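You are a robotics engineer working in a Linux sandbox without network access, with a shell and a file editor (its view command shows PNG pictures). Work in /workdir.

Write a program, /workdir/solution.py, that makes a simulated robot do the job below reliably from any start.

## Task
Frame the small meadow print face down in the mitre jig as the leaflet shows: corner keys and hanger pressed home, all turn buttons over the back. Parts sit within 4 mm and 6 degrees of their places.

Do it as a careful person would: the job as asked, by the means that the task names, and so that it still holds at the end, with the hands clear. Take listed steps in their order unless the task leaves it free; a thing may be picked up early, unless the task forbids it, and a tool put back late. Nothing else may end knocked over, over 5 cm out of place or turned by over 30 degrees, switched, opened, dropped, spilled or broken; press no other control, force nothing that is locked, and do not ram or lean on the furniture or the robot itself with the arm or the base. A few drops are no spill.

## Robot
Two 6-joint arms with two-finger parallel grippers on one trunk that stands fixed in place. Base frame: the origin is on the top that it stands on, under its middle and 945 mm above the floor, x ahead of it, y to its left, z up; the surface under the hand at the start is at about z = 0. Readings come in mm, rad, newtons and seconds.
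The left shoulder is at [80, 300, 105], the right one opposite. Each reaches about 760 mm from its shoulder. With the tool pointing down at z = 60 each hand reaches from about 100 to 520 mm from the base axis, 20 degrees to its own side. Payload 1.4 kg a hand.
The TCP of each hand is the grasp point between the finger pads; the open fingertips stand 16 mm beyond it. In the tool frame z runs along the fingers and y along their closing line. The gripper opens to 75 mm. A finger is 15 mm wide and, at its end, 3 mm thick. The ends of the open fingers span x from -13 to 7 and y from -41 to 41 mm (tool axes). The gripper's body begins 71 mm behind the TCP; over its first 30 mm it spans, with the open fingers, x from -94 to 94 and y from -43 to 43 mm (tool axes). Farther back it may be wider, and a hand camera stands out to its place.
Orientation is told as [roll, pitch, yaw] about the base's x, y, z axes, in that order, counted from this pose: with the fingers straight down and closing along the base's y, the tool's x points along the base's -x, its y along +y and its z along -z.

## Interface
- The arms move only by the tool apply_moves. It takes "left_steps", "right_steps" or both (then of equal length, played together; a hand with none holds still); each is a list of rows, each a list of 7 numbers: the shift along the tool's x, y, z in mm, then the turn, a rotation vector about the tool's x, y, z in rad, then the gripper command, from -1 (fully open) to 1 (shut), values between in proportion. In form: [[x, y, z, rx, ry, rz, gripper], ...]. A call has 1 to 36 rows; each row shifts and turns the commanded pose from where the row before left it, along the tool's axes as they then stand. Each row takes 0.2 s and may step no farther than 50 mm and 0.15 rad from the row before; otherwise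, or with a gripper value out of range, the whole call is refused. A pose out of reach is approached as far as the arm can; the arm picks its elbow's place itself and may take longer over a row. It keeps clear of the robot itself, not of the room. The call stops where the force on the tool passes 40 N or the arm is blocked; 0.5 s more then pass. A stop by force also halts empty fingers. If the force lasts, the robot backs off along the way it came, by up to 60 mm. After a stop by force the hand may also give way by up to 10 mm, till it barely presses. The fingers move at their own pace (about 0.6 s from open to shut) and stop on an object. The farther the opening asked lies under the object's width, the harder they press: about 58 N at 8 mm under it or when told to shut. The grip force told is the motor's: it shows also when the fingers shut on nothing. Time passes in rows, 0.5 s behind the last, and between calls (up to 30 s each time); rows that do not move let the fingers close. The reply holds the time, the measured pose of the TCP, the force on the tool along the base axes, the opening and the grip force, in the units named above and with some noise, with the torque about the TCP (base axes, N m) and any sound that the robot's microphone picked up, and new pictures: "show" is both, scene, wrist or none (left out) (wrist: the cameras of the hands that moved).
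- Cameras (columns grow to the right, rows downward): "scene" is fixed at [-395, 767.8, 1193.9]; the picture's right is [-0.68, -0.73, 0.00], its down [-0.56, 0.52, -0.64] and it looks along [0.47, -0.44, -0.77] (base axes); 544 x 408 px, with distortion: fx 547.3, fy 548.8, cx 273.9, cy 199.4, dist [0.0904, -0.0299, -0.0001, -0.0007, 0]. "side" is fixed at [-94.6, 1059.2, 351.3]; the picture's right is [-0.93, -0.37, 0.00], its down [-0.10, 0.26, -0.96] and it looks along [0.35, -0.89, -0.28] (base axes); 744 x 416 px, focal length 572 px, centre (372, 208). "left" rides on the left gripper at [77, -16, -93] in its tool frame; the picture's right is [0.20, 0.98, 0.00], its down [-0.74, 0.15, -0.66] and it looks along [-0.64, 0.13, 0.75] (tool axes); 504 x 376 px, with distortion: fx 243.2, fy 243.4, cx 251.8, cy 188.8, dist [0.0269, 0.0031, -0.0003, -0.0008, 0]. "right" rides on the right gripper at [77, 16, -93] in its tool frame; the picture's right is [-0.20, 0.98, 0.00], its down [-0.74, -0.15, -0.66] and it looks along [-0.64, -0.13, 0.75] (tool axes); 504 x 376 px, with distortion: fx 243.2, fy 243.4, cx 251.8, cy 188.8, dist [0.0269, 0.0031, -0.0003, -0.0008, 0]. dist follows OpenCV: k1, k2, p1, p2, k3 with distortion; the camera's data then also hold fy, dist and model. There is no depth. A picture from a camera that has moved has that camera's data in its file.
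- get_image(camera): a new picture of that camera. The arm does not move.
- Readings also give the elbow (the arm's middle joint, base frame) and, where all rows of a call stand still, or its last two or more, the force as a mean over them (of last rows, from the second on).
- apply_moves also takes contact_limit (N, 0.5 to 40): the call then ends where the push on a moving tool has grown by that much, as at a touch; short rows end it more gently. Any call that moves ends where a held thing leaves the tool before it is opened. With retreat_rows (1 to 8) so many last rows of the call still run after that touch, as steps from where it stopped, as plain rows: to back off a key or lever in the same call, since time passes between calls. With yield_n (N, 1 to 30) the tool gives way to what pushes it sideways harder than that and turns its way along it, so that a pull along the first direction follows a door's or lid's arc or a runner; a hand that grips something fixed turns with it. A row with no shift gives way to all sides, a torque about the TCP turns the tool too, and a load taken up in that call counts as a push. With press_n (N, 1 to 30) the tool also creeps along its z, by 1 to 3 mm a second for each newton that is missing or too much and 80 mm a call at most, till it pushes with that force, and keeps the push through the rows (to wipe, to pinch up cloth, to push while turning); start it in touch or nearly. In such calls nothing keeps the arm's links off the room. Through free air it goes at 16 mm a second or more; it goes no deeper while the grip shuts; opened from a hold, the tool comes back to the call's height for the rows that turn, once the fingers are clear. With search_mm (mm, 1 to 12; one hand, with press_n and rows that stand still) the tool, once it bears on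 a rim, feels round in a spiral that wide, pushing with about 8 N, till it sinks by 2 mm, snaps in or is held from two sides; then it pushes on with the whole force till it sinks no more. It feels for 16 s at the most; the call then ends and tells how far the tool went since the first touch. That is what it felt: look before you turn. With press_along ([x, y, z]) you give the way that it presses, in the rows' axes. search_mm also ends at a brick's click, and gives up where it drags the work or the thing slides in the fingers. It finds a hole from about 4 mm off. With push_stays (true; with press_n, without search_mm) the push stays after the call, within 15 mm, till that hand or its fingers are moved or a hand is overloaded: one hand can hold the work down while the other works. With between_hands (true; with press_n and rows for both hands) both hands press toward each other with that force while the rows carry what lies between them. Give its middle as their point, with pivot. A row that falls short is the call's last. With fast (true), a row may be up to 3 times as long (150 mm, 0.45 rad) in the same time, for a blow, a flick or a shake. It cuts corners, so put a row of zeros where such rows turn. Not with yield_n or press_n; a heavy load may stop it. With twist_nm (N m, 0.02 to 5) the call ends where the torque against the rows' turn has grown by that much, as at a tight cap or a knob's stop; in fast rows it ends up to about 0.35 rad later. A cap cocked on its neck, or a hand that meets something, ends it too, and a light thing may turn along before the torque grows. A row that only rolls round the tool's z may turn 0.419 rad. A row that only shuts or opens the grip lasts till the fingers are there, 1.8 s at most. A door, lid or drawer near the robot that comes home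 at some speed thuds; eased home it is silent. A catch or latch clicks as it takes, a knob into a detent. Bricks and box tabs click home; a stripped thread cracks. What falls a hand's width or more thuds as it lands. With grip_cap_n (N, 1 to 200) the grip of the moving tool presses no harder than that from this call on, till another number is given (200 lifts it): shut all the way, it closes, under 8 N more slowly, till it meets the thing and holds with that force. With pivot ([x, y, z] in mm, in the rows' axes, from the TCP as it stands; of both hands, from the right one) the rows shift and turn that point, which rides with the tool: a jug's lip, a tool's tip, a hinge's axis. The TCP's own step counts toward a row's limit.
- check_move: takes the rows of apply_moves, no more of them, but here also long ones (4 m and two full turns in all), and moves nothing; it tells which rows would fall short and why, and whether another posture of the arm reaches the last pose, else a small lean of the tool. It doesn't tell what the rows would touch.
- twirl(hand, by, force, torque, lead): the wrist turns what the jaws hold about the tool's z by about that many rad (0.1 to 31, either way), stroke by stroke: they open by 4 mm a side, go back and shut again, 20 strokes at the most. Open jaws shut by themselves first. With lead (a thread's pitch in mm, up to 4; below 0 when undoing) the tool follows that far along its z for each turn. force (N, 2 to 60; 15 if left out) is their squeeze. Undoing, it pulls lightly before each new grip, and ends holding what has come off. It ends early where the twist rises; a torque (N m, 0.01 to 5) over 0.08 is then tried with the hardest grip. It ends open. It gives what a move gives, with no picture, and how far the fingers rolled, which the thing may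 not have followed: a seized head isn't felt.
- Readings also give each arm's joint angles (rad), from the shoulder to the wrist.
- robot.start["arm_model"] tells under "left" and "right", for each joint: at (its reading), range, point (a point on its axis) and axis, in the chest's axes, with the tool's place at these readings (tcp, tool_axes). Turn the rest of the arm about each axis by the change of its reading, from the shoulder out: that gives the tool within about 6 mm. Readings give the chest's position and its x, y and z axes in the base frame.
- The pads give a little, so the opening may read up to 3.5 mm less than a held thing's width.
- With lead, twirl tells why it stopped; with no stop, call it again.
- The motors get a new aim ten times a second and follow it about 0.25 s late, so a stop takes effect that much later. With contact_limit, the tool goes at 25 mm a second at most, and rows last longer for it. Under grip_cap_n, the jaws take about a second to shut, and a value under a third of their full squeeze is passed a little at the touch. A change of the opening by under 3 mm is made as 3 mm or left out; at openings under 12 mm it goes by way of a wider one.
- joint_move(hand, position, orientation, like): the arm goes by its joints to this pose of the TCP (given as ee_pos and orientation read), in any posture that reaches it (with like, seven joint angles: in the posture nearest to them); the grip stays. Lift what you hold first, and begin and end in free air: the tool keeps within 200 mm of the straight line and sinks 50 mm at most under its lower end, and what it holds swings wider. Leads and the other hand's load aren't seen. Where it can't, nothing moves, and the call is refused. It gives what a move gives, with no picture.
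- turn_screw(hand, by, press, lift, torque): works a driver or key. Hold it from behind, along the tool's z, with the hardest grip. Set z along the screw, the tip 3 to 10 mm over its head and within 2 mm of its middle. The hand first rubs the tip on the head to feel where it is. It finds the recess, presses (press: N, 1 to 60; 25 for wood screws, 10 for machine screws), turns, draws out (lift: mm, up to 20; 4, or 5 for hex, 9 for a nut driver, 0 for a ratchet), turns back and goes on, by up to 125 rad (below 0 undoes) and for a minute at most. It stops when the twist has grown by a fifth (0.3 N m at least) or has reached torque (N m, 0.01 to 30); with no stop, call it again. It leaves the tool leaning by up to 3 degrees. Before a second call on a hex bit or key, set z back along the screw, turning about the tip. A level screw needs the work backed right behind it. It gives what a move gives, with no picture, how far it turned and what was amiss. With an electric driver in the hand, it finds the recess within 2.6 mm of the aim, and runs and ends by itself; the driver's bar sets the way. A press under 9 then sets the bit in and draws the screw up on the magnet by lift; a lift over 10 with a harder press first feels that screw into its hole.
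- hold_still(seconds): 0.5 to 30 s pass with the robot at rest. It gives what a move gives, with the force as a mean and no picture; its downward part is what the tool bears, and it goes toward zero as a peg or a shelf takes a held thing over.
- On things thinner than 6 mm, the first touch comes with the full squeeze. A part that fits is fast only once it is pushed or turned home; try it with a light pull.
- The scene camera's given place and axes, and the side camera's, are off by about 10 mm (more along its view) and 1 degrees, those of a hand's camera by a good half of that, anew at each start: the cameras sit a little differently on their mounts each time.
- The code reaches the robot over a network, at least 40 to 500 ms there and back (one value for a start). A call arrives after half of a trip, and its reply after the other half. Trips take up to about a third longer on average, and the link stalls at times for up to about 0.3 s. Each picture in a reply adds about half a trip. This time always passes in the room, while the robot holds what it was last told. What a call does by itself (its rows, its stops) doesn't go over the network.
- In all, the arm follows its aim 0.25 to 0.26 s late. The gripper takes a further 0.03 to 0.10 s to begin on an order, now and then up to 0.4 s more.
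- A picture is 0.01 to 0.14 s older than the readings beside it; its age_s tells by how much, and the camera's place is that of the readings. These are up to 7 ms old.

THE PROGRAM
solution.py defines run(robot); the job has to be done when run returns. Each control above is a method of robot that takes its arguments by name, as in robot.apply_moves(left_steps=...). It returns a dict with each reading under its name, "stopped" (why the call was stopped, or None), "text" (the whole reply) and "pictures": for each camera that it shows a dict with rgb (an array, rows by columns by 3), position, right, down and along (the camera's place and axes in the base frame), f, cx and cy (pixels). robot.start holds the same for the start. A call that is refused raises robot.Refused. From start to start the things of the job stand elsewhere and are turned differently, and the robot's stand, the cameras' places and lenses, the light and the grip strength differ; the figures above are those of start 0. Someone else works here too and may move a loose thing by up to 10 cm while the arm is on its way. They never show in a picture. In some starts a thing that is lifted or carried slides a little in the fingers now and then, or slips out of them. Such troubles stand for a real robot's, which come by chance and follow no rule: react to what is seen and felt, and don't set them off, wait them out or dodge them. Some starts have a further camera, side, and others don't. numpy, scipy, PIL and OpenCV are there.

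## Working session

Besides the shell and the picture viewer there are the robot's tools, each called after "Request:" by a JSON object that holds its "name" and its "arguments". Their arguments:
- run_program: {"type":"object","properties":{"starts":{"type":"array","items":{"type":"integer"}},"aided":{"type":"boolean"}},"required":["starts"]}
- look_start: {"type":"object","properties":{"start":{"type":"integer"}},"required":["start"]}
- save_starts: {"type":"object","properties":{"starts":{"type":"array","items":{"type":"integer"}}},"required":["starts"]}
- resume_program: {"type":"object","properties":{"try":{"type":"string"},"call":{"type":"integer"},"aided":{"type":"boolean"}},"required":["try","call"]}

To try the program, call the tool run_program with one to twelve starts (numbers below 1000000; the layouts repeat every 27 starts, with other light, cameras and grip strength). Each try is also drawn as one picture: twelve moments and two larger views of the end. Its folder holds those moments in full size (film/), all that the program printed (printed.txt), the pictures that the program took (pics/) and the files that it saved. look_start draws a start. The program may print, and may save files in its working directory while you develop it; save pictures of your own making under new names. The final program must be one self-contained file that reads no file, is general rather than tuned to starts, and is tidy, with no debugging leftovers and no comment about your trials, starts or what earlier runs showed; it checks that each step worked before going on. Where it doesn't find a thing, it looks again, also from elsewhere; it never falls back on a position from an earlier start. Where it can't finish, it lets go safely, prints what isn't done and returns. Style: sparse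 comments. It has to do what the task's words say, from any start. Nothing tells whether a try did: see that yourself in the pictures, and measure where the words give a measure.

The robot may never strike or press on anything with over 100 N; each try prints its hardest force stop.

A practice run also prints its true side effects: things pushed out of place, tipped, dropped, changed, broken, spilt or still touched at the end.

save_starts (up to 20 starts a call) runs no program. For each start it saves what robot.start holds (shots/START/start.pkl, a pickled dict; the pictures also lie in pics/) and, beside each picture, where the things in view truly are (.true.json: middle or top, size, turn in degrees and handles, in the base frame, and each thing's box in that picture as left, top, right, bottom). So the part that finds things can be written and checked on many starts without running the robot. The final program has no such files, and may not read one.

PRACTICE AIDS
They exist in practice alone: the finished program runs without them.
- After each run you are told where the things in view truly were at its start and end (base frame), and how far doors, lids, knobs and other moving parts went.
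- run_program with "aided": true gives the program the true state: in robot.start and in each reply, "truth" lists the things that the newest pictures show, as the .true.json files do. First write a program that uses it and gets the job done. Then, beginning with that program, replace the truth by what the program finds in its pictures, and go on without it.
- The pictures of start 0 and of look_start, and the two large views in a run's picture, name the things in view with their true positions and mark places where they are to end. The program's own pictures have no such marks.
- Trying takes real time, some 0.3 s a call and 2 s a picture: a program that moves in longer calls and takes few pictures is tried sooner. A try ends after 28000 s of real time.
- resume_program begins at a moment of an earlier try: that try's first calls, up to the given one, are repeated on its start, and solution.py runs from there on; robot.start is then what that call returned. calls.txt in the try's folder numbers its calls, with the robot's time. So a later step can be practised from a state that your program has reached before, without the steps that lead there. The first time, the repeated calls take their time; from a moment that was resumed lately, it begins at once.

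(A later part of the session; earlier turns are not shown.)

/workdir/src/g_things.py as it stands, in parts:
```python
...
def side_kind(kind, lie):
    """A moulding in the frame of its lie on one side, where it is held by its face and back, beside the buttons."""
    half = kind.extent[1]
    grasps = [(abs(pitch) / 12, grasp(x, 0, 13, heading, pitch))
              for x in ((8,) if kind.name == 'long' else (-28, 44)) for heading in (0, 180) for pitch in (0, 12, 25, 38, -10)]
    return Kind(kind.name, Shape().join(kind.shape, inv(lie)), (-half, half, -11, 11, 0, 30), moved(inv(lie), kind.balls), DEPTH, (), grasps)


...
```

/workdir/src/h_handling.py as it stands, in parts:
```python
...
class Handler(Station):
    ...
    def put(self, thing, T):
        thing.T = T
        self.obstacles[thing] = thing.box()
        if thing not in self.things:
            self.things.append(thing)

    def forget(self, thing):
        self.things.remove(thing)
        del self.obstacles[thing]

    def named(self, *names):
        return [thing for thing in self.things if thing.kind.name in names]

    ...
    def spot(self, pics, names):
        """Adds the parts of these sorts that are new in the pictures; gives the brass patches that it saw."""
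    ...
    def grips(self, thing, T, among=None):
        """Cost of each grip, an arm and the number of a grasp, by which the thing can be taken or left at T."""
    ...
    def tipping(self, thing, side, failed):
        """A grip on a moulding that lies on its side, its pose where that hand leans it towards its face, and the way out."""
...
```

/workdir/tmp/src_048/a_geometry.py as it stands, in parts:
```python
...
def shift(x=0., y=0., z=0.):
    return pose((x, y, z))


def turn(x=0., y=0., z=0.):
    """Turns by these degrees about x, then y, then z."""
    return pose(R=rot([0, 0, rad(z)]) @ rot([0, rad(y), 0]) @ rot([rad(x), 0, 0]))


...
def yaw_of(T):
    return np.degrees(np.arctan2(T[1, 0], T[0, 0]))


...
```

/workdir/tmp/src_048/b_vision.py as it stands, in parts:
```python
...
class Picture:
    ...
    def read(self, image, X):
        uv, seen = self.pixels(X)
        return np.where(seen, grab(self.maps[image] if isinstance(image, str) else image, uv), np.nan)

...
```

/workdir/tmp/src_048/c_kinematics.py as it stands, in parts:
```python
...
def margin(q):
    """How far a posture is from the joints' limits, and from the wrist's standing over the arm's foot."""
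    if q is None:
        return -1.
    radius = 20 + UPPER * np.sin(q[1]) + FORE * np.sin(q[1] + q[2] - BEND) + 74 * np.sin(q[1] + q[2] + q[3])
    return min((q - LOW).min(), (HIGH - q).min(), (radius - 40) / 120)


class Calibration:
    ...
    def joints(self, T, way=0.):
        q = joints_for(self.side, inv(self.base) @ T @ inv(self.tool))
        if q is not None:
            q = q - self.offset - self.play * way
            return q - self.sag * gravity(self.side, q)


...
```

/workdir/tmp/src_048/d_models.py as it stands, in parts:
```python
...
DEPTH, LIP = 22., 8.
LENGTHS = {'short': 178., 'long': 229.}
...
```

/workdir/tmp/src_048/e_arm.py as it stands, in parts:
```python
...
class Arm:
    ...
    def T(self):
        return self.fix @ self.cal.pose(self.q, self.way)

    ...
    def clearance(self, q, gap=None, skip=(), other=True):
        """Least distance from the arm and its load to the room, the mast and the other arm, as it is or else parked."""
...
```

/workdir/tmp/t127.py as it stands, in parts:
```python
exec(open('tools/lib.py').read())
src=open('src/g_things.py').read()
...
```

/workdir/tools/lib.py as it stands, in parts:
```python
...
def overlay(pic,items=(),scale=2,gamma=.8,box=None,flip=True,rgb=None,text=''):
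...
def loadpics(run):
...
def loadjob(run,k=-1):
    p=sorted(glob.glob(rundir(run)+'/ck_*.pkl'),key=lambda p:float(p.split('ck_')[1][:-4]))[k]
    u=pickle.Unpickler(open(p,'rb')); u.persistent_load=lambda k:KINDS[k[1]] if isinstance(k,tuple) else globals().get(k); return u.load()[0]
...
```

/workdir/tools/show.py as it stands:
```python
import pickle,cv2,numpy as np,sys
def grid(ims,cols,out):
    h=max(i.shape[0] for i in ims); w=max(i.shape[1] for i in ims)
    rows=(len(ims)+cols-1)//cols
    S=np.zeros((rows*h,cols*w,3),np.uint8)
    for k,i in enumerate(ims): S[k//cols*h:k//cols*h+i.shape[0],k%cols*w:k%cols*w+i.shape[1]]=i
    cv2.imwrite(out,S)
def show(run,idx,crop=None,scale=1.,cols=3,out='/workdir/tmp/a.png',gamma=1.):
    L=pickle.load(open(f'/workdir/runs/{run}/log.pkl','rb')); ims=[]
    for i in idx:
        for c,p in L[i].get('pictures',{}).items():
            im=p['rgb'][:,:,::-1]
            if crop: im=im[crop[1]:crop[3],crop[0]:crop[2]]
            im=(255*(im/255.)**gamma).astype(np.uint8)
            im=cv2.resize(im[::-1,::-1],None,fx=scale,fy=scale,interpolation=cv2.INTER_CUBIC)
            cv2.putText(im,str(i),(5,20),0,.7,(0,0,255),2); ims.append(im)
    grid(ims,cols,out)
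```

```bash
cd /workdir && cat src/e_arm.py
```

```text
# ---------------------------------------------------------------- moving an arm

FRICTION = np.array([4.2, 15, 6, 7.5, 7.5, 7]) / 1000
SCATTER = np.array([1.2, 3, 6, 4, 2, 2]) / 1000
OPEN = 75.
FEET = np.array([(60, y + dy, 28, 48) for y in (300, -300) for dy in range(-72, 73, 24)] + [(60, y, 98, 68) for y in (300, -300)], float)


class Slipped(Failed):
    """The held thing left the fingers."""


class Blocked(Failed):
    """No way to a pose was found."""


class Short(Failed):
    """An arm fell short of a pose."""


def box(T, x0, x1, y0, y1, z0, z1):
    """An obstacle: the pose of its middle, inverted, and its half sizes."""
    low, high = np.array([x0, y0, z0]), np.array([x1, y1, z1])
    return inv(T @ pose((low + high) / 2)), abs(high - low) / 2


def box_gaps(balls, boxes):
    """Least distance from balls (x, y, z, radius) to each box."""
    M, half = np.array([b[0] for b in boxes]), np.array([b[1] for b in boxes])
    d = abs(balls[:, :3] @ M[:, :3, :3].transpose(0, 2, 1) + M[:, None, :3, 3]) - half[:, None]
    return (norm(np.maximum(d, 0), axis=2) + np.minimum(d.max(2), 0) - balls[:, 3]).min(1)


def ball_gap(a, b):
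    return (norm(a[:, None, :3] - b[None, :, :3], axis=2) - a[:, 3:] - b[:, 3]).min()


def beads(points, radius, step):
    """Balls along a polyline."""
    points = np.array(points, float)
    P = np.vstack([np.linspace(a, b, int(norm(b - a) / step) + 2) for a, b in zip(points, points[1:])])
    return np.c_[P, np.full(len(P), radius)]


def moved(T, balls):
    return np.c_[app(T, balls[:, :3]), balls[:, 3]]


FINGER_BALLS = np.vstack([
    beads([(4, 1.5, -58), (4, 1.5, 14.5), (-5, 1.5, 14.5), (-35, 2, -14), (-62, 2, -39), (-92, 2, -53), (-92, 2, -68)], 1.5, 11),
    beads([(4, 3, 3), (4, 7, -14), (4, 23, -52), (4, 23, -66), (-92, 23, -66), (-92, 23, -53), (-62, 16, -39), (-35, 7, -14)], 1.5, 14)])
LINKS, UPPER_ARM = slice(-14, None), slice(-5, -1)


class Arm:
    def __init__(self, job, name):
        self.job, self.name, self.side = job, name, 1 if name == 'left' else -1
        self.cal, self.mount = Calibration(self.side), nominal_mount(self.side)
        self.fix, self.way, self.droop, self.q = np.eye(4), np.zeros(6), np.zeros(6), None
        self.gap, self.load, self.hold = OPEN, None, np.eye(4)
        self.update(job.robot.start)
        self.aim, self.aim_known = self.read, False
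        self.body = np.array([(x, y, -82, 24) for x in (-72, -40, -8) for y in (-22, 22)] +
                             [(-44, 0, -118, 34), (80, -16 * self.side, -107, 29), (30, -8 * self.side, -120, 18)], float)
        self.parked = np.array([.85 * self.side, -.55, 1.85, 1.35, 0, 0])
        self.parked_balls = np.array([ball for ball in self.balls(self.parked) if ball[3] > 2])

    def update(self, reply):
        self.read = pose(reply[self.name + '_ee_pos'], Rotation.from_euler('xyz', reply[self.name + '_orientation']).as_matrix() @ DOWN)
        q = joints_for(self.side, self.read)
        if self.q is not None:
            self.way = np.clip(self.way + (q - self.q) / .0024, -1, 1)
        self.q, self.opening = q, reply[self.name + '_opening']
        self.force = np.array(reply[self.name + '_contact_force'])

    @property
    def T(self):
        return self.fix @ self.cal.pose(self.q, self.way)

    @property
    def other(self):
        return self.job.right if self.side > 0 else self.job.left

    def joints(self, T, way=0.):
        return self.cal.joints(inv(self.fix) @ T, way)

    # clearance

    def hand_balls(self, gap=None):
        fingers = FINGER_BALLS + [0, (self.gap if gap is None else gap) / 2, 0, 0]
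        return np.vstack([fingers, fingers * [1, -1, 1, 1], self.body])

    def balls(self, q, gap=None, loaded=True):
        T, P, A = chain(self.side, q + self.cal.offset)
        links = [[(*P[4], 36), (*(P[4] + 62 * A[4]), 44), (*((P[3] + P[4]) / 2 + 58 * A[4]), 34)],
                 np.c_[np.linspace(P[3], P[2], 6), [40, 36, 36, 40, 45, 50]], np.c_[np.linspace(P[2], P[1], 5), [45, 44, 43, 43, 45]]]
        hand = self.hand_balls(gap)
        if loaded and self.load:
            hand = np.vstack([hand, moved(self.hold, self.load.kind.balls)])
        return moved(self.fix @ self.cal.base, np.vstack([moved(T, hand)] + links))

    def clearance(self, q, gap=None, skip=(), other=True):
        """Least distance from the arm and its load to the room, the mast and the other arm, as it is or else parked."""
        if q is None:
            return -np.inf
        B, skip = self.balls(q, gap), (*skip, self.load)
        least = min(box_gaps(B[:-1], [b for name, b in self.job.obstacles.items() if name not in skip]).min(),
                    (norm(B[:, :2], axis=1) - B[:, 3]).min() - 55, ball_gap(B[:LINKS.start], np.vstack([FEET, B[UPPER_ARM]])))
        return min(least, ball_gap(B, self.other.balls(self.other.q)) - 10 if other else ball_gap(B, self.other.parked_balls) - 35)

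    def room(self, T, gap=None, skip=(), other=False):
        return self.clearance(self.joints(T), gap, skip, other)

    # rows

    def send(self, aims, gap=None):
        """Plays these commanded poses."""
        self.gap = self.gap if gap is None else gap
        grip = float(np.clip(1 - 2 * self.gap / OPEN, -1, 1))
        path = [self.aim]
        for aim in aims:
            distance, angle = apart(path[-1], aim)
            n, last = int(max(distance / 45, angle / 8)) + 1, path[-1]
            path += [blend(last, aim, (i + 1) / n) for i in range(n)]
        rows = [[*map(float, untwist(inv(a) @ b)), grip] for a, b in zip(path, path[1:])]
        for i in range(0, len(rows), 36):
            lead = self.aim @ inv(self.read)
            reply = self.job.call('apply_moves', **{self.name + '_steps': rows[i:i + 36]})
            if reply['stopped'] or any('reach' in key for key in reply):
                self.aim, self.aim_known = self.read if reply['stopped'] or i else lead @ self.read, False
                if 'left the tool' in (reply['stopped'] or ''):
                    raise Slipped(f'something slipped out of the {self.name} hand')
                raise Short(f"the {self.name} arm was stopped: {reply['stopped'] or 'out of reach'}")
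        self.aim = path[-1]

    def aim_at(self, q):
        return chain(self.side, np.clip(q, LOW - .03, HIGH + .03))[0]

    def lag(self):
        """How far each joint's command leads it, beyond what holds it against gravity."""
        return joints_for(self.side, self.aim) - self.q - self.droop

    def follow(self, qs, learn=True):
        """Goes through these joint angles, leading each joint by its friction."""
        lead, aims, first, last = np.clip(self.lag() / FRICTION, -1, 1), [], self.q, self.q
        for q in qs:
            lead = np.clip(lead + (q - last) / .002, -1, 1)
            aims.append(self.aim_at(q + self.droop + lead * FRICTION))
            last = q
        self.send(aims + aims[-1:])
        if learn:
            self.droop = self.droop + .4 * (abs(self.q - first) > .015) * np.clip(self.lag() - lead * FRICTION, -.02, .02)

    def settle(self, T, across=.5, height=.8, angle=.8, point=(0, 0, TIP), tries=14, way=UP):
        """Brings a point of the tool to its place in small steps, by the joints that are likeliest to get it there."""
        weights = np.diag(1 / np.r_[across, across, height, [rad(angle)] * 3])
        weights[:2, 2] = -way[:2] / way[2] / across
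        for _ in range(tries):
            now = self.T
            e = weights @ np.r_[app(T, point) - app(now, point), rotvec(T[:3, :3] @ now[:3, :3].T)]
            if max(norm(e[:2]), abs(e[2]), norm(e[3:])) < 1:
                return True
            ideal, P, A = chain(self.side, self.q + self.cal.offset)
            J = weights @ np.c_[np.cross(A, app(ideal, point) - P), A].T
            options = []
            for used in list(itertools.product((False, True), repeat=6))[1:]:
                dq = np.zeros(6)
                dq[list(used)] = np.linalg.lstsq(J[:, used], e, rcond=None)[0]
                scatter = np.minimum(SCATTER, .4 * SCATTER + .4 * abs(dq)) * used
                options.append((norm(e - J @ dq) ** 2 + norm(J * scatter) ** 2, dq))
            dq = min(options, key=lambda o: o[0])[1]
            lag, sign = self.lag(), np.sign(dq)
            lag = np.where(dq == 0, lag, sign * np.clip(lag * sign, .8 * FRICTION, FRICTION + .02))
            self.send([self.aim_at(self.q + self.droop + lag + dq)] * 2)
        return False

    def dip(self, T, point, rise, depth):
        """Lowers a point of the tool through its place at T by the shoulder alone, while friction holds the other joints."""
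        q, shoulder = self.joints(T), np.eye(6)[1]
        _, P, A = chain(self.side, q + self.cal.offset)
        way = np.cross(A[1], app(T, point) - P[1])
        start = self.fix @ self.cal.pose(q + shoulder * rise / way[2])
        self.move(start, 8)
        n = _S['calls']  # DEV
        self.settle(start, .35, 1.6, 1, point, 18, way)
        e = app(self.T, point) - app(T, point); say('dip', _S['calls'] - n, e - way * e[2] / way[2], e[2]); q0 = self.q  # DEV
        angle = (app(T, point)[2] - depth - app(self.T, point)[2]) / way[2] + FRICTION[1]
        rest = self.q + self.droop + self.lag() / 2
        self.send([self.aim_at(rest + shoulder * (angle - self.lag()[1] / 2) * t) for t in (0, .4, .7, 1, 1)])
        e = app(self.T, point) - app(T, point); say('dipped', e - way * e[2] / way[2], e[2], (self.q - q0) * 1000, self.force)  # DEV

    def wiggle(self, T, radius, turns=2, start=None):
        """Circles on the way to a pose, so that friction holds neither the joints nor a part that is being set in."""
        angles = np.arange(8 * turns + 3) * np.pi / 4
        radii = radius * np.minimum(1, np.minimum(angles + .8, angles[-1] - angles) / 2.3)
        centres = [T if start is None else blend(start, T, t) for t in ramp(angles, 0, angles[-8])]
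        qs = [self.joints(shift(r * np.cos(a), r * np.sin(a)) @ centre) for r, a, centre in zip(radii, angles, centres)]
        if min(map(margin, qs)) < -.03:
            return self.move(T)
        self.send([self.aim_at(q + self.droop) for q in qs])

    def line(self, T, step=25., start=None):
        start = self.T if start is None else start
        distance, angle = apart(start, T)
        n = int(max(distance / step, angle / min(6, step / 2))) + 1
        return [self.joints(blend(start, T, (i + 1) / n)) for i in range(n)]

    def move(self, T, step=15.):
        """Straight to a pose, without looking for obstacles."""
        qs = self.line(T, step)
        if min(map(margin, qs)) < -.03:
            raise Failed(f'the {self.name} arm cannot reach')
        self.follow(qs)

    def over(self, T, height):
        """The pose so much higher and, beside the arm's foot, a little away from it."""
        out = T[:2, 3] - [60, 300 * self.side]
        return shift(*out / norm(out) * .45 * height * ramp(norm(out), 175, 135), height) @ T

    def above(self, T, height):
        """The same, leaning forward where the arm is at its end."""
        heading = rad(self.heading_to(T[:3, 3]))
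        for lean in range(0, 50, 4):
            goal = pose(self.over(T, height)[:3, 3], rot(rad(lean) * np.array([np.sin(heading), -np.cos(heading), 0])) @ T[:3, :3])
            if margin(self.joints(goal)) > .01:
                return goal
        raise Failed(f'the {self.name} arm cannot rise')

    def lift(self, height, step=15.):
        first = self.over(self.T, min(height, 25))
        if height > 25 and margin(self.joints(first)) > 0:
            return self.follow(self.line(first, step) + self.line(self.above(self.T, height), step, first))
        return self.move(self.above(self.T, height), step)

    def fingers(self, gap):
        self.send([self.aim] * 3, gap)

    def push(self, force):
        """Bears down till something snaps home or the force is reached, and comes back."""
        start, depth = self.aim, 0.
        while not self.job.snapped and self.force[2] < force and depth < 85:
            depth += np.clip((force - self.force[2]) / 1.2, 3, 12)
            self.send([shift(z=-depth) @ start] * 3)
            say('push', depth, self.force, app(self.T, (0, 0, TIP)), self.job.snapped)
        self.send([shift(z=-depth * t) @ start for t in (.7, .4, .1)])

    def renew_aim(self):
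        """A stop or a push leaves the commanded pose unknown; this sets it anew, in free air."""
        if not self.aim_known:
            angles = Rotation.from_matrix(self.read[:3, :3] @ DOWN).as_euler('xyz')
            aim = self.read
            with suppress(self.job.robot.Refused):
                self.job.call('joint_move', hand=self.name, position=aim[:3, 3].tolist(), orientation=angles.tolist(),
                              like=self.job.reply[self.name + '_joint angles'])
                self.aim, self.aim_known = aim, True

    # planning

    def between(self, a, b):
        n = int(max(abs(b - a).max() / .09, apart(chain(self.side, a)[0], chain(self.side, b)[0])[0] / 28)) + 1
        return [a + (b - a) * (i + 1) / n for i in range(n)]

    def route(self, goal, skip=()):
        """Legs of joint angles that lead to the goal, clear of everything."""
        start = self.q
        ends, spare = [self.clearance(q, skip=skip) for q in (start, goal)], min(-.035, margin(start) - .02)
        if ends[1] < 0 or margin(goal) < 0:
            raise Failed(f'the {self.name} arm has no room at its goal')
        near = [chain(self.side, q)[0][:3, 3] for q in (start, goal)]

        def free(qs):
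            for q in qs:
                if margin(q) < spare:
                    return False
                p = chain(self.side, q)[0][:3, 3]
                if self.clearance(q, skip=skip) < min([18] + [e - 3 + .15 * norm(p - at) for e, at in zip(ends, near)]):
                    return False
            return True

        def shortened(path):
            path, corners = [q for a, b in zip(path, path[1:]) for q in [a, *self.between(a, b)[1:-1:2]]] + path[-1:], [0]
            while corners[-1] < len(path) - 1:
                i = corners[-1]
                corners.append(next(j for j in range(len(path) - 1, i, -1) if j == i + 1 or free(self.between(path[i], path[j]))))
            return [path[i] for i in corners]

        line = self.line(self.fix @ self.cal.pose(goal))
        if free(line) and abs(np.diff([start] + line, axis=0)).max() < .3:
            return [line]
        if free(self.between(start, goal)):
            return [self.between(start, goal)]
        trees = [(start, None)], [(goal, None)]
        for i in range(1500):
            spread = .15 + i / 400
            target = np.clip(start + (goal - start) * self.job.random.random() +
                             self.job.random.normal(0, spread, 6) * [1, .8, .8, 1, .6, 1], LOW + .12, HIGH - .12)
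            joined = []
            for tree in trees:
                node = min(tree, key=lambda n: norm(n[0] - target))
                if free(self.between(node[0], target)[::-1]):
                    tree.append((target, node))
                    joined.append(tree[-1])
            if len(joined) == 2:
                path = []
                for node in joined[0], joined[1][1]:
                    path.reverse()
                    while node:
                        path.append(node[0])
                        node = node[1]
                path = shortened(shortened(path)[::-1])[::-1]
                return [self.between(a, b) for a, b in zip(path, path[1:])]
        raise Blocked(f'the {self.name} arm finds no way')

    def travel(self, T, skip=()):
        if apart(self.T, T)[0] > 90 and margin(self.cal.joints(T)) > 0:
            self.fix = np.eye(4)
        if self.other.in_way(self, T):
            self.other.park()
        try:
            self.go(self.joints(T), skip)
        except Blocked:
            if self.other.load is not None:
                raise
            self.other.park()
            self.go(self.joints(T), skip)

    def go(self, q, skip=()):
        for last in False, False, True:
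            try:
                self.renew_aim()
                for leg in self.route(q, skip):
                    self.follow(leg)
                return
            except Short:
                if last:
                    raise

    def in_way(self, mover, T):
        if self.load is not None or margin(mover.joints(T)) < 0:
            return False
        return ball_gap(mover.balls(mover.joints(T)), self.balls(self.q)) < 80

    def park(self):
        if abs(self.q - self.parked).max() > .1:
            self.go(self.parked)

    # looking

    def look(self):
        self.send([self.aim])
        data = self.job.call('get_image', camera=self.name)['pictures'][self.name]
        pic = Picture(data, self.mount, self.opening, self.T @ self.mount)
        pic.data, self.picture = data, pic
        pic.hide(np.vstack([self.balls(self.q)[LINKS], self.other.balls(self.other.q, loaded=False)]))
        return pic

    def viewpoint(self, target, distance, heading, tilt, roll=0., ahead=20.):
        """Tool pose whose camera has the target this far off, in the free part of its picture."""
        R = downward((0, 0, 0), heading, tilt, roll)[:3, :3]
        ray = R @ np.array([-np.sin(rad(ahead)), .06 * self.side, np.cos(rad(ahead))])
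        return pose(np.asarray(target) - ray * distance - R @ self.mount[:3, 3], R)

    def heading_to(self, p):
        return np.degrees(np.arctan2(p[1] - 300 * self.side, p[0] - 60))

    def view(self, target, distance, heading=None, tilt=0., ahead=20.):
        """Goes to the nearest possible viewpoint to the one asked for, and takes a picture."""
        self.gap = self.gap if self.load else OPEN
        heading = self.heading_to(target) if heading is None else heading
        options = itertools.product((0, 15, -15, 30, -30, 50, -50, 75, -75, 105, -105, 180), (0, -15, 10, 20, 32, 45),
                                    (0, 25, 55, 90), (0, -12, 12))
        for dh, dt, dd, da in sorted(options, key=lambda o: abs(o[0]) + 2 * abs(o[1]) + .7 * o[2] + 1.5 * abs(o[3])):
            T = self.viewpoint(target, distance + dd, heading + dh, tilt + dt, 0, ahead + da)
            if margin(self.joints(T)) > .03 and self.room(T, other=self.other.load is not None) > 14:
                self.travel(T)
                return self.job.look(self)
        raise Failed(f'the {self.name} arm cannot look there')
```

```bash
cd /workdir && cat > tmp/t_tip2.py <<'EOF'
exec(open('tools/lib.py').read())
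for run,idx in ('050_start135',(29,30)),('050_start132',(45,46)):
    job=loadjob(run,-1); P=loadpics(run)
    print(run,[(t.kind.name,t.T[:3,3].round(),round(yaw_of(t.T)),round(t.T[2,2],2)) for t in job.things if t.kind.name in LENGTHS])
    pics=[P[i] for i in idx]
    for t in job.named(*LENGTHS):
        if t.T[2,2]<.7: job.forget(t)
    job.spot(pics,list(LENGTHS))
    thing=next(t for t in job.named(*LENGTHS) if t.T[2,2]<.7)
    print(' tipped',thing.T[:3,3],thing.T[:3,:3].round(2).tolist())
    side=np.sign(thing.T[2,1]); excess=max(0,np.degrees(np.arcsin(-thing.T[2,2]))-26)
    lie=shift(z=DEPTH/2)@turn(x=-(90+excess)*side)@shift(z=-15)
    thing.kind=side_kind(thing.kind,lie); job.put(thing,thing.T@lie)
    print(' lie',thing.T[:3,3],yaw_of(thing.T),side,excess)
    print(' grips',{(a.name,i):round(c,1) for (a,i),c in job.grips(thing,thing.T).items()})
    for i,(c,G) in enumerate(thing.kind.grasps):
        a=job.left; q=a.joints(thing.T@G)
        print('  ',i,round(margin(q),2), None if q is None else round(a.clearance(q,36,(thing,'low','bench'),False),1),end='')
    print()
    try: print(job.tipping(thing,side,Counter())[:2])
    except Failed as e: print(e)
EOF
python tmp/t_tip2.py; python - <<'EOF'
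exec(open('/workdir/tools/lib.py').read())
import os
if os.path.exists('/workdir/tmp/a.png'): os.remove('/workdir/tmp/a.png')
A=loadpics('050_start135');B=loadpics('050_start132')
grid([overlay(A[29],scale=1,text=29),overlay(A[30],scale=1,text=30),overlay(B[45],scale=1,text=45),overlay(B[46],scale=1,text=46)],2,'/workdir/tmp/a.png')
EOF
```

```text
050_start135 [('long', array([353., 373.,   0.]), -3, np.float64(1.0)), ('short', array([117., 434.,   0.]), -170, np.float64(1.0)), ('long', array([257., 592.,  -2.]), 18, np.float64(1.0))]
 tipped [233.65 368.44  16.56] [[-0.88, 0.2, -0.43], [0.47, 0.34, -0.81], [-0.01, -0.92, -0.39]]
 lie [231.86 364.65  -1.56] 151.73308796016926 -1.0 0
 grips {}
   0 -0.54 -2.0   1 -0.77 -0.1   2 -0.97 0.9   3 -1.13 1.1   4 -0.33 -1.6   5 0.51 -2.0   6 0.35 -7.9   7 0.19 -4.1   8 0.06 -15.5   9 0.59 -0.3   10 -0.05 -16.6   11 -0.45 -18.1   12 -0.78 -12.8   13 -1.01 -1.9   14 0.09 -29.2   15 0.29 -24.6   16 0.19 -14.9   17 0.12 -20.7   18 0.09 -26.0   19 0.4 -23.1
a moulding that lies on its side is out of reach
050_start132 [('long', array([366., 361.,   0.]), 0, np.float64(1.0)), ('long', array([268., 130.,  -1.]), 160, np.float64(1.0)), ('short', array([438., 442.,   1.]), 2, np.float64(1.0))]
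 tipped [345.38 338.07  14.78] [[1.0, 0.01, 0.01], [0.01, -0.0, -1.0], [-0.01, 1.0, -0.0]]
 lie [345.42 327.09  -0.22] 0.755419671204898 1.0 0
 grips {}
   0 0.55 -1.5   1 0.74 -1.6   2 0.52 -1.6   3 0.3 -1.5   4 0.37 -1.5   5 -1.01 -1.7   6 -1.03 -1.7   7 -1.04 -1.7   8 -1.06 -1.7   9 -1.0 -1.8   10 0.47 -2.5   11 0.73 -2.5   12 0.77 -2.5   13 0.52 -2.4   14 0.24 -2.5   15 -1.04 -2.7   16 -1.05 -2.7   17 -1.06 -2.6   18 -1.07 -2.6   19 -1.03 -2.7
a moulding that lies on its side is out of reach
```

View /workdir/tmp/a.png

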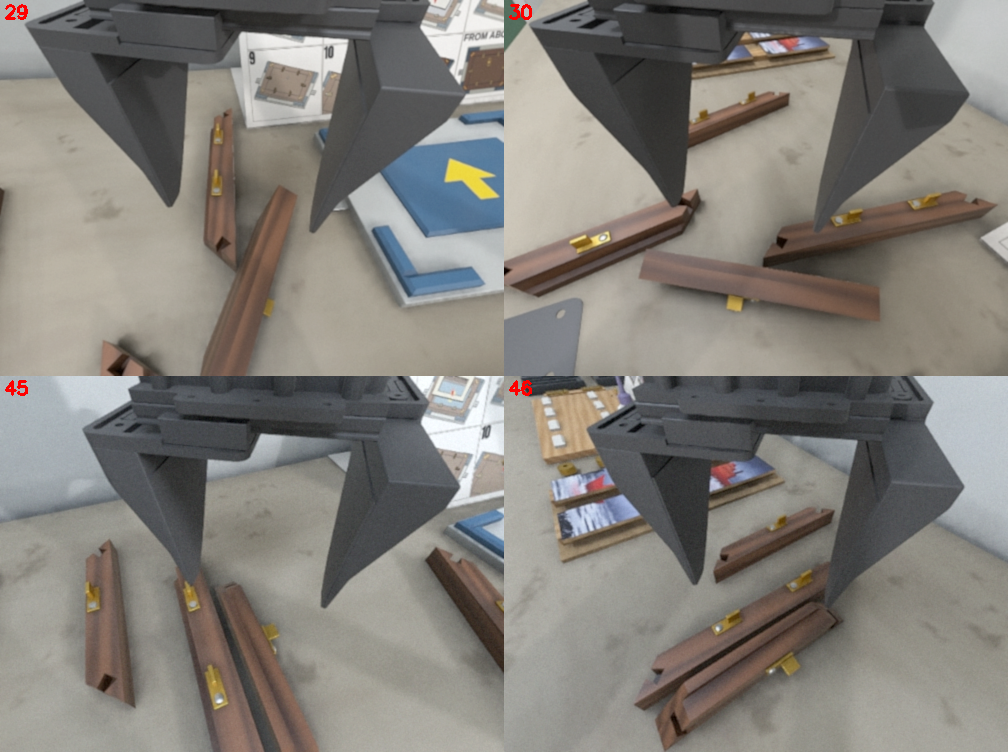

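```bash
cd /workdir && cat src/i_frame.py src/k_finish.py src/f_job.py
```

```text
# ---------------------------------------------------------------- the frame

class Joiner(Handler):
    """Lays the mouldings and keys their corners."""

    def lay_moulding(self, arm, goal):
        thing = arm.load
        for offset, across in ((0, -6, 28), 1.5), ((0, -6, 15), None), ((0, -.6, 14), 1.), ((0, 0, 9), .6):
            self.bear(arm, goal @ pose(offset), across, height=2, angle=.6, tries=5)
        tool = goal @ inv(arm.hold)
        for radius, height in (3, 8), (6, 2), (10, 4), (10, 7):
            arm.wiggle(shift(z=-5) @ tool, radius, 3, shift(z=height) @ tool)
            sunk = self.offset(arm, goal)[2] < .8
            if sunk:
                break
        self.let_go(arm, goal)
        self.stand_back(arm, thing)
        ends = [(x, 0, 0) for x in thing.kind.extent[:2]]
        return (abs(app(inv(goal) @ thing.T, ends) - ends) < ([3, 3, 5] if sunk else [2, 1.6, 2.3])).all()

    def enter(self, arm, goal, height, entered):
        """Lowers the load into a close fit that begins this high over the goal; gives the height at which it stays."""
        tool = goal @ inv(arm.hold)
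        arm.dip(shift(z=height - 1) @ tool, arm.hold[:3, 3], 4.5, 2.5)
        arm.move(shift(z=-3) @ tool, 4)
        if self.offset(arm, goal)[2] > entered:
            arm.wiggle(shift(z=-4) @ tool, 6, 5, shift(z=height) @ tool)
        return self.offset(arm, goal)[2]

    def insert(self, arm, goal, locate, height, entered, hover):
        """Sets the load into the fit that locate finds, trying beside it after a miss; gives its place."""
        for along, across in [(0, 0), (1.3, 0), (-1.3, 0), (0, 0), (0, 1.3), (0, -1.3)] + circle(2.6, n=6):
            self.bear(arm, shift(z=height + hover) @ goal, 1.5, height=2, angle=1, tries=4)
            pic = self.check_hold(arm)
            goal, ray = locate(arm, pic, goal), (arm.T @ arm.hold)[:3, 3] - pic.T[:3, 3]
            aim = pose(app(turn(z=np.degrees(np.arctan2(ray[1], ray[0]))), (along, across, 0))) @ goal
            stay = self.enter(arm, aim, height, entered)
            if self.snapped or stay < entered:
                return aim
            if stay > height:  # an early touch: the load hangs farther along the camera's ray than it seemed
                arm.hold = inv(arm.T) @ pose(ray / ray[2] * (height - 1 - stay) * .8) @ arm.T @ arm.hold
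            arm.lift(hover + 3)
        raise Failed(f'the {arm.load.kind.name} does not go in')

    def press_home(self, arm, top):
        """Pushes on a point with the shut fingertips till something snaps, unless the part stands too high to be in."""
        tool = pose(top + [0, 0, 4], arm.T[:3, :3]) @ shift(z=-TIP)
        arm.move(shift(z=14) @ tool)
        arm.fingers(0)
        arm.move(tool)
        say('tips', tw(inv(tool) @ arm.T), arm.force)
        if arm.T[2, 3] - tool[2, 3] < 6:
            arm.settle(tool, 1, 2, 2, tries=5)
            arm.push(30)
        arm.move(shift(z=14) @ tool)

    def find_slot(self, arm, pic, goal):
        corner = goal @ shift(z=-16)
        slot = Fit([pic], KEY_SLOT.among(corner, [(KEY, arm.T @ arm.hold)]), corner, [1, 1, .2, 0, 0, .7], (4, 3, 2, 2))
        say('slot', slot.share, slot.count, tw(inv(corner) @ slot.T))
        return lying(slot.T, goal[2, 3]) if slot.share > .5 else goal

    def press_key(self, arm, goal):
        thing = arm.load
        home = shift(z=-8) @ self.insert(arm, self.find_slot(arm, arm.picture, goal), self.find_slot, 6, 1.8, 8)
        top = app(home, (0, 0, 17))
        self.let_go(arm, home)
        for attempt in range(3):
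            if not self.snapped:
                if attempt or arm.T[2, 2] > -np.cos(rad(15)):
                    arm.lift(20)
                    arm = self.point_at(top)[0]
                with suppress(Short):
                    self.press_home(arm, top)
            if self.snapped:
                self.put(thing, home)
                arm.lift(20)
                return True
            self.stand_back(arm, thing)
            say('key', tw(inv(home) @ thing.T))
            x, y, z = app(inv(home), thing.T[:3, 3])
            if np.hypot(x, y) > 6 or z > 11:
                return False
            top = app(home, (x / 2, y / 2, 17))
        return z < 1.8

    def lay_mouldings(self):
        self.find_rack()
        self.fit_all([(name, self.jig @ slot) for name, slot in SIDES.values()], self.lay_moulding, self.jig[:3, 3] + [0, 330, 0])

    def set_keys(self):
        near = self.jig[:3, 3] + [-40, -300, 0]
        self.search({'key': 4, 'hanger': 1}, near)
        self.fit_all([('key', self.jig @ corner @ shift(z=16)) for corner in CORNERS], self.press_key, near)


# ---------------------------------------------------------------- buttons and hanger

class Framer(Stacker):
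    """Closes the back and mounts the hanger."""

    def find_button(self, pic, pivot, expected):
        """A button's pivot and its angle from the moulding, or None if the picture does not show it."""
        starts = [pivot @ turn(z=a) for a in sorted(range(0, 111, 15), key=lambda a: abs(a - expected))]
        fit = best_fit([pic], BUTTON, starts, [1, 1, .3, 0, 0, 12], (5, 3, 2, 2))
        say('button', fit.share, fit.count, tw(inv(pivot) @ fit.T))
        if fit.share > .6 and fit.count > 15:
            angle = yaw_of(inv(pivot) @ fit.T)
            return fit.T @ turn(z=-angle), angle

    def sweep(self, pivot, angle):
        """The arm and the grip on a button's tab that turn it farthest towards square, with the angle reached."""
        options, angles = [], np.linspace(angle, 90, 13)
        for arm, heading, pitch in itertools.product(self.arms, (0, 180), (0, 12, -12, 25)):
            G = grasp(14, 0, 4, heading, pitch)
            spare = np.minimum.accumulate([min(margin(arm.joints(shift(z=z) @ pivot @ turn(z=a) @ G)) for z in (0, 35)) for a in angles])
            n = (spare > .05).sum()
            if n > 3:
                options.append((n - abs(pitch) / 20 + min(spare[n - 1], .3), arm, G, angles[n - 1]))
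        if not options:
            raise Failed('a turn button is out of reach')
        return max(options, key=lambda option: option[0])[1:]

    def swing(self, arm, pivot, G, angle, end):
        """Grips a button's tab and takes it round; gives the angle that it should have now."""
        tool = pivot @ turn(z=angle) @ G
        arm.gap = 16
        with suppress(Short):
            arm.move(shift(z=13) @ tool)
            arm.settle(shift(z=13) @ tool, 1.5, 3, 1.5, tries=3)
            arm.move(tool, 5)
            arm.settle(tool, 1, 1, 1.5, tries=4)
            arm.fingers(0)
            say('tab', arm.name, arm.opening, angle, end, tw(inv(tool) @ arm.T), arm.force)
            if 1 < arm.opening < 5:
                arm.follow([arm.joints(pivot @ turn(z=a) @ G) for a in np.linspace(angle, end, int(abs(end - angle) / 5) + 2)], False)
                arm.settle(pivot @ turn(z=end) @ G, 2, 2, 1.2, tries=3)
                say('turned', arm.opening, tw(inv(pivot @ turn(z=end) @ G) @ arm.T), arm.force)
                angle = end
        arm.fingers(16)
        arm.move(shift(z=32) @ pivot @ turn(z=angle) @ G)
        return angle

    def turn_button(self, pivot, angle):
        for _ in range(7):
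            arm, G, end = self.sweep(pivot, angle)
            arm.gap = OPEN
            arm.travel(shift(z=32) @ pivot @ turn(z=angle) @ G)
            found = self.find_button(self.look(arm), pivot, angle) or self.find_button(arm.view(pivot[:3, 3], 150), pivot, angle)
            if found:
                at, angle = found
                if abs(angle - 90) < 4:
                    return
                distance, twisted = apart(arm.T, shift(z=32) @ pivot @ turn(z=angle) @ G)
                if distance < 12 and twisted < 9:
                    angle = self.swing(arm, at, G, angle, end)
        raise Failed('a turn button could not be turned')

    def turn_buttons(self, expected=0.):
        for side, (name, slot) in SIDES.items():
            for x in PIVOTS[name]:
                pivot = self.jig @ slot @ shift(x, 2, DEPTH)
                self.turn_button(pivot, expected)
                self.obstacles[f'{side} button {x}'] = box(pivot, -5, 5, -5, 22, 0, 14)

    def find_post(self, arm, pic, goal):
        T = self.post(pic, [(HANGER, arm.T @ arm.hold)])
        return goal if T is None else pose(T[:3, 3], goal[:3, :3])

    def press_hanger(self, arm, goal):
        thing = arm.load
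        goal = self.insert(arm, self.find_post(arm, arm.picture, goal), self.find_post, 5.5, 2.5, 24)
        arm.push(18)
        self.let_go(arm, goal)
        self.stand_back(arm, thing)
        say('hanger', self.snapped, tw(inv(goal) @ thing.T))
        askew = abs(yaw_of(inv(self.jig) @ thing.T))
        if not self.snapped and askew < 3 and apart(goal, thing.T)[0] < 6:
            top = app(goal, (0, 0, 9))
            arm = self.point_at(top)[0]
            self.press_home(arm, top)
            self.stand_back(arm, thing)
            say('hanger', self.snapped, tw(inv(goal) @ thing.T))
        return self.snapped

    def mount_hanger(self):
        self.fit_all([('hanger', self.jig @ shift(POST_AT, 0, DEPTH))], self.press_hanger, self.jig[:3, 3] + [-40, -300, 0])
        if any(thing.placed and abs(yaw_of(inv(self.jig) @ thing.T)) > 6 for thing in self.named('hanger')):
            raise Failed('the hanger sits askew')
        self.turn_buttons(90.)

    def withdraw(self, arm):
        """Sets down whatever the hand still holds and takes the hand away."""
        for _ in range(2):
            with suppress(Failed):
                if arm.load:
                    drop = next(d for d in range(0, 900, 3) if arm.room(shift(z=-d) @ arm.T, skip=('low', 'unseen')) < 0)
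                    arm.move(shift(z=-drop) @ arm.T)
                    arm.fingers(arm.load.kind.width + 20)
                    arm.load = None
                if arm.clearance(arm.q, other=False) < 5:
                    arm.move(arm.T @ shift(z=-45))
            arm.park()


def run(robot):
    job = Framer(robot)
    steps = {'finding the jig': job.calibrate, 'mouldings': job.lay_mouldings, 'corner keys': job.set_keys,
             'sheets': job.lay_sheets, 'turn buttons': job.turn_buttons, 'hanger': job.mount_hanger}
    try:
        for name in list(steps):
            steps[name]()
            del steps[name]
        print('The print is framed.')
    except Exception as trouble:
        print(f'Stopped: {trouble}. Not done: {", ".join(steps)}.')
    for arm in job.arms:
        try:
            job.withdraw(arm)
        except Exception as trouble:
            print(f'The {arm.name} hand could not be taken away: {trouble}.')
# ---------------------------------------------------------------- the job

class Station:
    """The robot, the jig and what stands around them."""

    def __init__(self, robot):
        self.robot, self.reply, self.calibrated, self.snapped = robot, robot.start, False, False
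        self.random = np.random.default_rng(0)
        self.left, self.right = Arm(self, 'left'), Arm(self, 'right')
        self.arms = self.left, self.right
        room = np.eye(4)
        self.obstacles = {'bench': box(room, -300, 900, -1200, 1200, -100, 0), 'wall': box(room, 640, 900, -1200, 1200, 0, 900),
                          'leaflet': box(room, 430, 640, -330, 380, 0, 150), 'unseen': box(room, 230, 640, -700, 700, 0, 135)}

    def call(self, name, **arguments):
        reply = getattr(self.robot, name)(**arguments)
        self.snapped |= 'snap' in (reply.get('heard') or '')
        if 'left_ee_pos' in reply:
            self.reply = reply
            for arm in self.arms:
                arm.update(reply)
        return reply

    def look(self, arm):
        return arm.look()

    def spot_jig(self, pic):
        """The jig's fit in a picture, starting from its arrow, which points away from the robot."""
        best = None
        for blob in pic.blobs('yellow', 120):
            P = pic.on_level(blob, JIG_LEVEL + PLATE_TOP)
            middle = P.mean(0)
            around = pic.read('blue', middle + np.array(ring(circle(45), 0)))
            if (around > .5).sum() < 9:
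                continue
            for yaw in range(-80, 81, 20):
                T = flat(middle[0], middle[1], JIG_LEVEL, yaw)
                probes = app(T, ring([(22, 0), (3, 18), (3, -18), (-22, 0), (-12, 20), (-12, -20), (22, 17), (22, -17)], PLATE_TOP))
                if np.nansum((pic.read('yellow', probes) - .5) * np.repeat([1, -1], 4)) > 2.4:
                    fit = Fit([pic], JIG, T, [20, 20, 25, 6, 6, 10], (25, 16, 10, 6, 3, 2))
                    best = fit if best is None or fit.count > best.count else best
        return best if best and best.share > .6 and best.count > 150 else None

    def find_jig(self):
        for arm in self.arms:
            arm.lift(50)
        for arm in self.arms:
            arm.park()
        for y, arm in itertools.product((60, -60, 180), self.arms):
            fit = self.spot_jig(arm.view((300, y * arm.side, 0), 360, -60 * arm.side, 15))
            if fit:
                return flat(*fit.T[:2, 3], JIG_LEVEL, yaw_of(fit.T))
        raise Failed('the jig was not found')

    def set_jig(self, J):
        self.jig = J
        self.obstacles['jig'] = box(J, -108, 108, -135, 135, -JIG_LEVEL, 0)
        self.obstacles['plate'] = box(J, -58, 58, -84, 84, 0, PLATE_TOP)
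        for a, b in itertools.product((1, -1), repeat=2):
            self.obstacles[f'side block {a} {b}'] = box(J, a * 90, a * 104, b * 70, b * 129, 0, 10)
            self.obstacles[f'end block {a} {b}'] = box(J, a * 45, a * 104, b * 115, b * 129, 0, 10)
            self.obstacles[f'lug {b}'] = box(J, -12, 12, b * 135, b * 156, -JIG_LEVEL, -4)
        self.set_leaflet(J @ shift(125, 0, -JIG_LEVEL), 260)

    def set_leaflet(self, T, half):
        self.obstacles['leaflet'] = box(T @ turn(y=30), -5, 200, -half, half, 0, 310)

    def find_leaflet(self, pics):
        starts = [self.jig @ shift(138, y, -JIG_LEVEL) for y in (0, 28, -28, 56, -56)]
        fit = best_fit(pics, LEAFLET.among(starts[0], [(JIG, self.jig)]), starts, [10, 20, 0, 0, 0, 3], (25, 16, 10, 6, 3, 2), .6)
        say('leaflet', fit.share, tw(inv(self.jig) @ fit.T))
        if fit.share > .42:
            self.set_leaflet(fit.T, 212)

    def calibration_poses(self, arm, count):
        """Well spread views of the jig."""
        poses = []
        for _ in range(3000):
            heading, tilt, roll, distance = self.random.uniform((-115, -15, -25, 185), (115, 50, 25, 260))
            T = arm.viewpoint(self.jig[:3, 3], distance, arm.heading_to(self.jig[:3, 3]) + heading, tilt, roll)
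            if margin(arm.joints(T)) > .1 and arm.room(T) > 25:
                poses.append(T)
            if len(poses) == 150:
                break
        if len(poses) < count:
            raise Failed(f'the {arm.name} arm has no room over the jig')
        Q = np.array([arm.joints(T) for T in poses]) * [3, 2, 2, 1.5, 1.5, 1]
        chosen = [int(norm(Q - Q.mean(0), axis=1).argmin())]
        while len(chosen) < count:
            chosen.append(int(norm(Q[:, None] - Q[chosen], axis=2).min(1).argmax()))
        return [poses[i] for i in sorted(chosen, key=lambda i: Q[i, 5])]

    def calibrate(self):
        """Learns where each camera sits and how each arm's readings err, from views of the jig."""
        rough = self.find_jig()
        self.set_jig(rough)
        self.obstacles['unseen'] = box(rough, -70, 340, -800, -165, -JIG_LEVEL, 123)
        self.obstacles['low'] = box(np.eye(4), 0, 640, -700, 750, 0, 30)
        views, pics, x = [], [], np.zeros(63)
        for arm in self.arms:
            arm.other.park()
            shots = []
            for i, T in enumerate(self.calibration_poses(arm, 9)):
                arm.gap = (OPEN, 45)[i % 2]
                arm.travel(T)
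                shots.append((arm.look(), arm.q, arm.way))
            arm.mount, share = fit_mount([s[0] for s in shots], arm.side)
            for pic, q, way in shots:
                pic = Picture(pic.data, arm.mount, pic.opening, arm.cal.pose(q, way) @ arm.mount)
                fit = self.spot_jig(pic)
                if fit:
                    views.append((arm.side, q, way, arm.mount @ inv(pic.T) @ fit.T))
                    pics.append(pic)
            if share < .5 or sum(v[0] == arm.side for v in views) < 5:
                raise Failed(f'the {arm.name} camera could not be calibrated')
            for _ in range(2):
                x, cals, J = fit_calibration(views, rough, x)
            self.left.cal, self.right.cal = cals[1], cals[-1]
            self.set_jig(J)
            arm.gap = OPEN
            arm.park()
        for pic, (*_, seen) in zip(pics, views):
            pic.T = self.jig @ inv(seen) @ pic.mount
        self.find_leaflet(pics)
        self.calibrated = True
```

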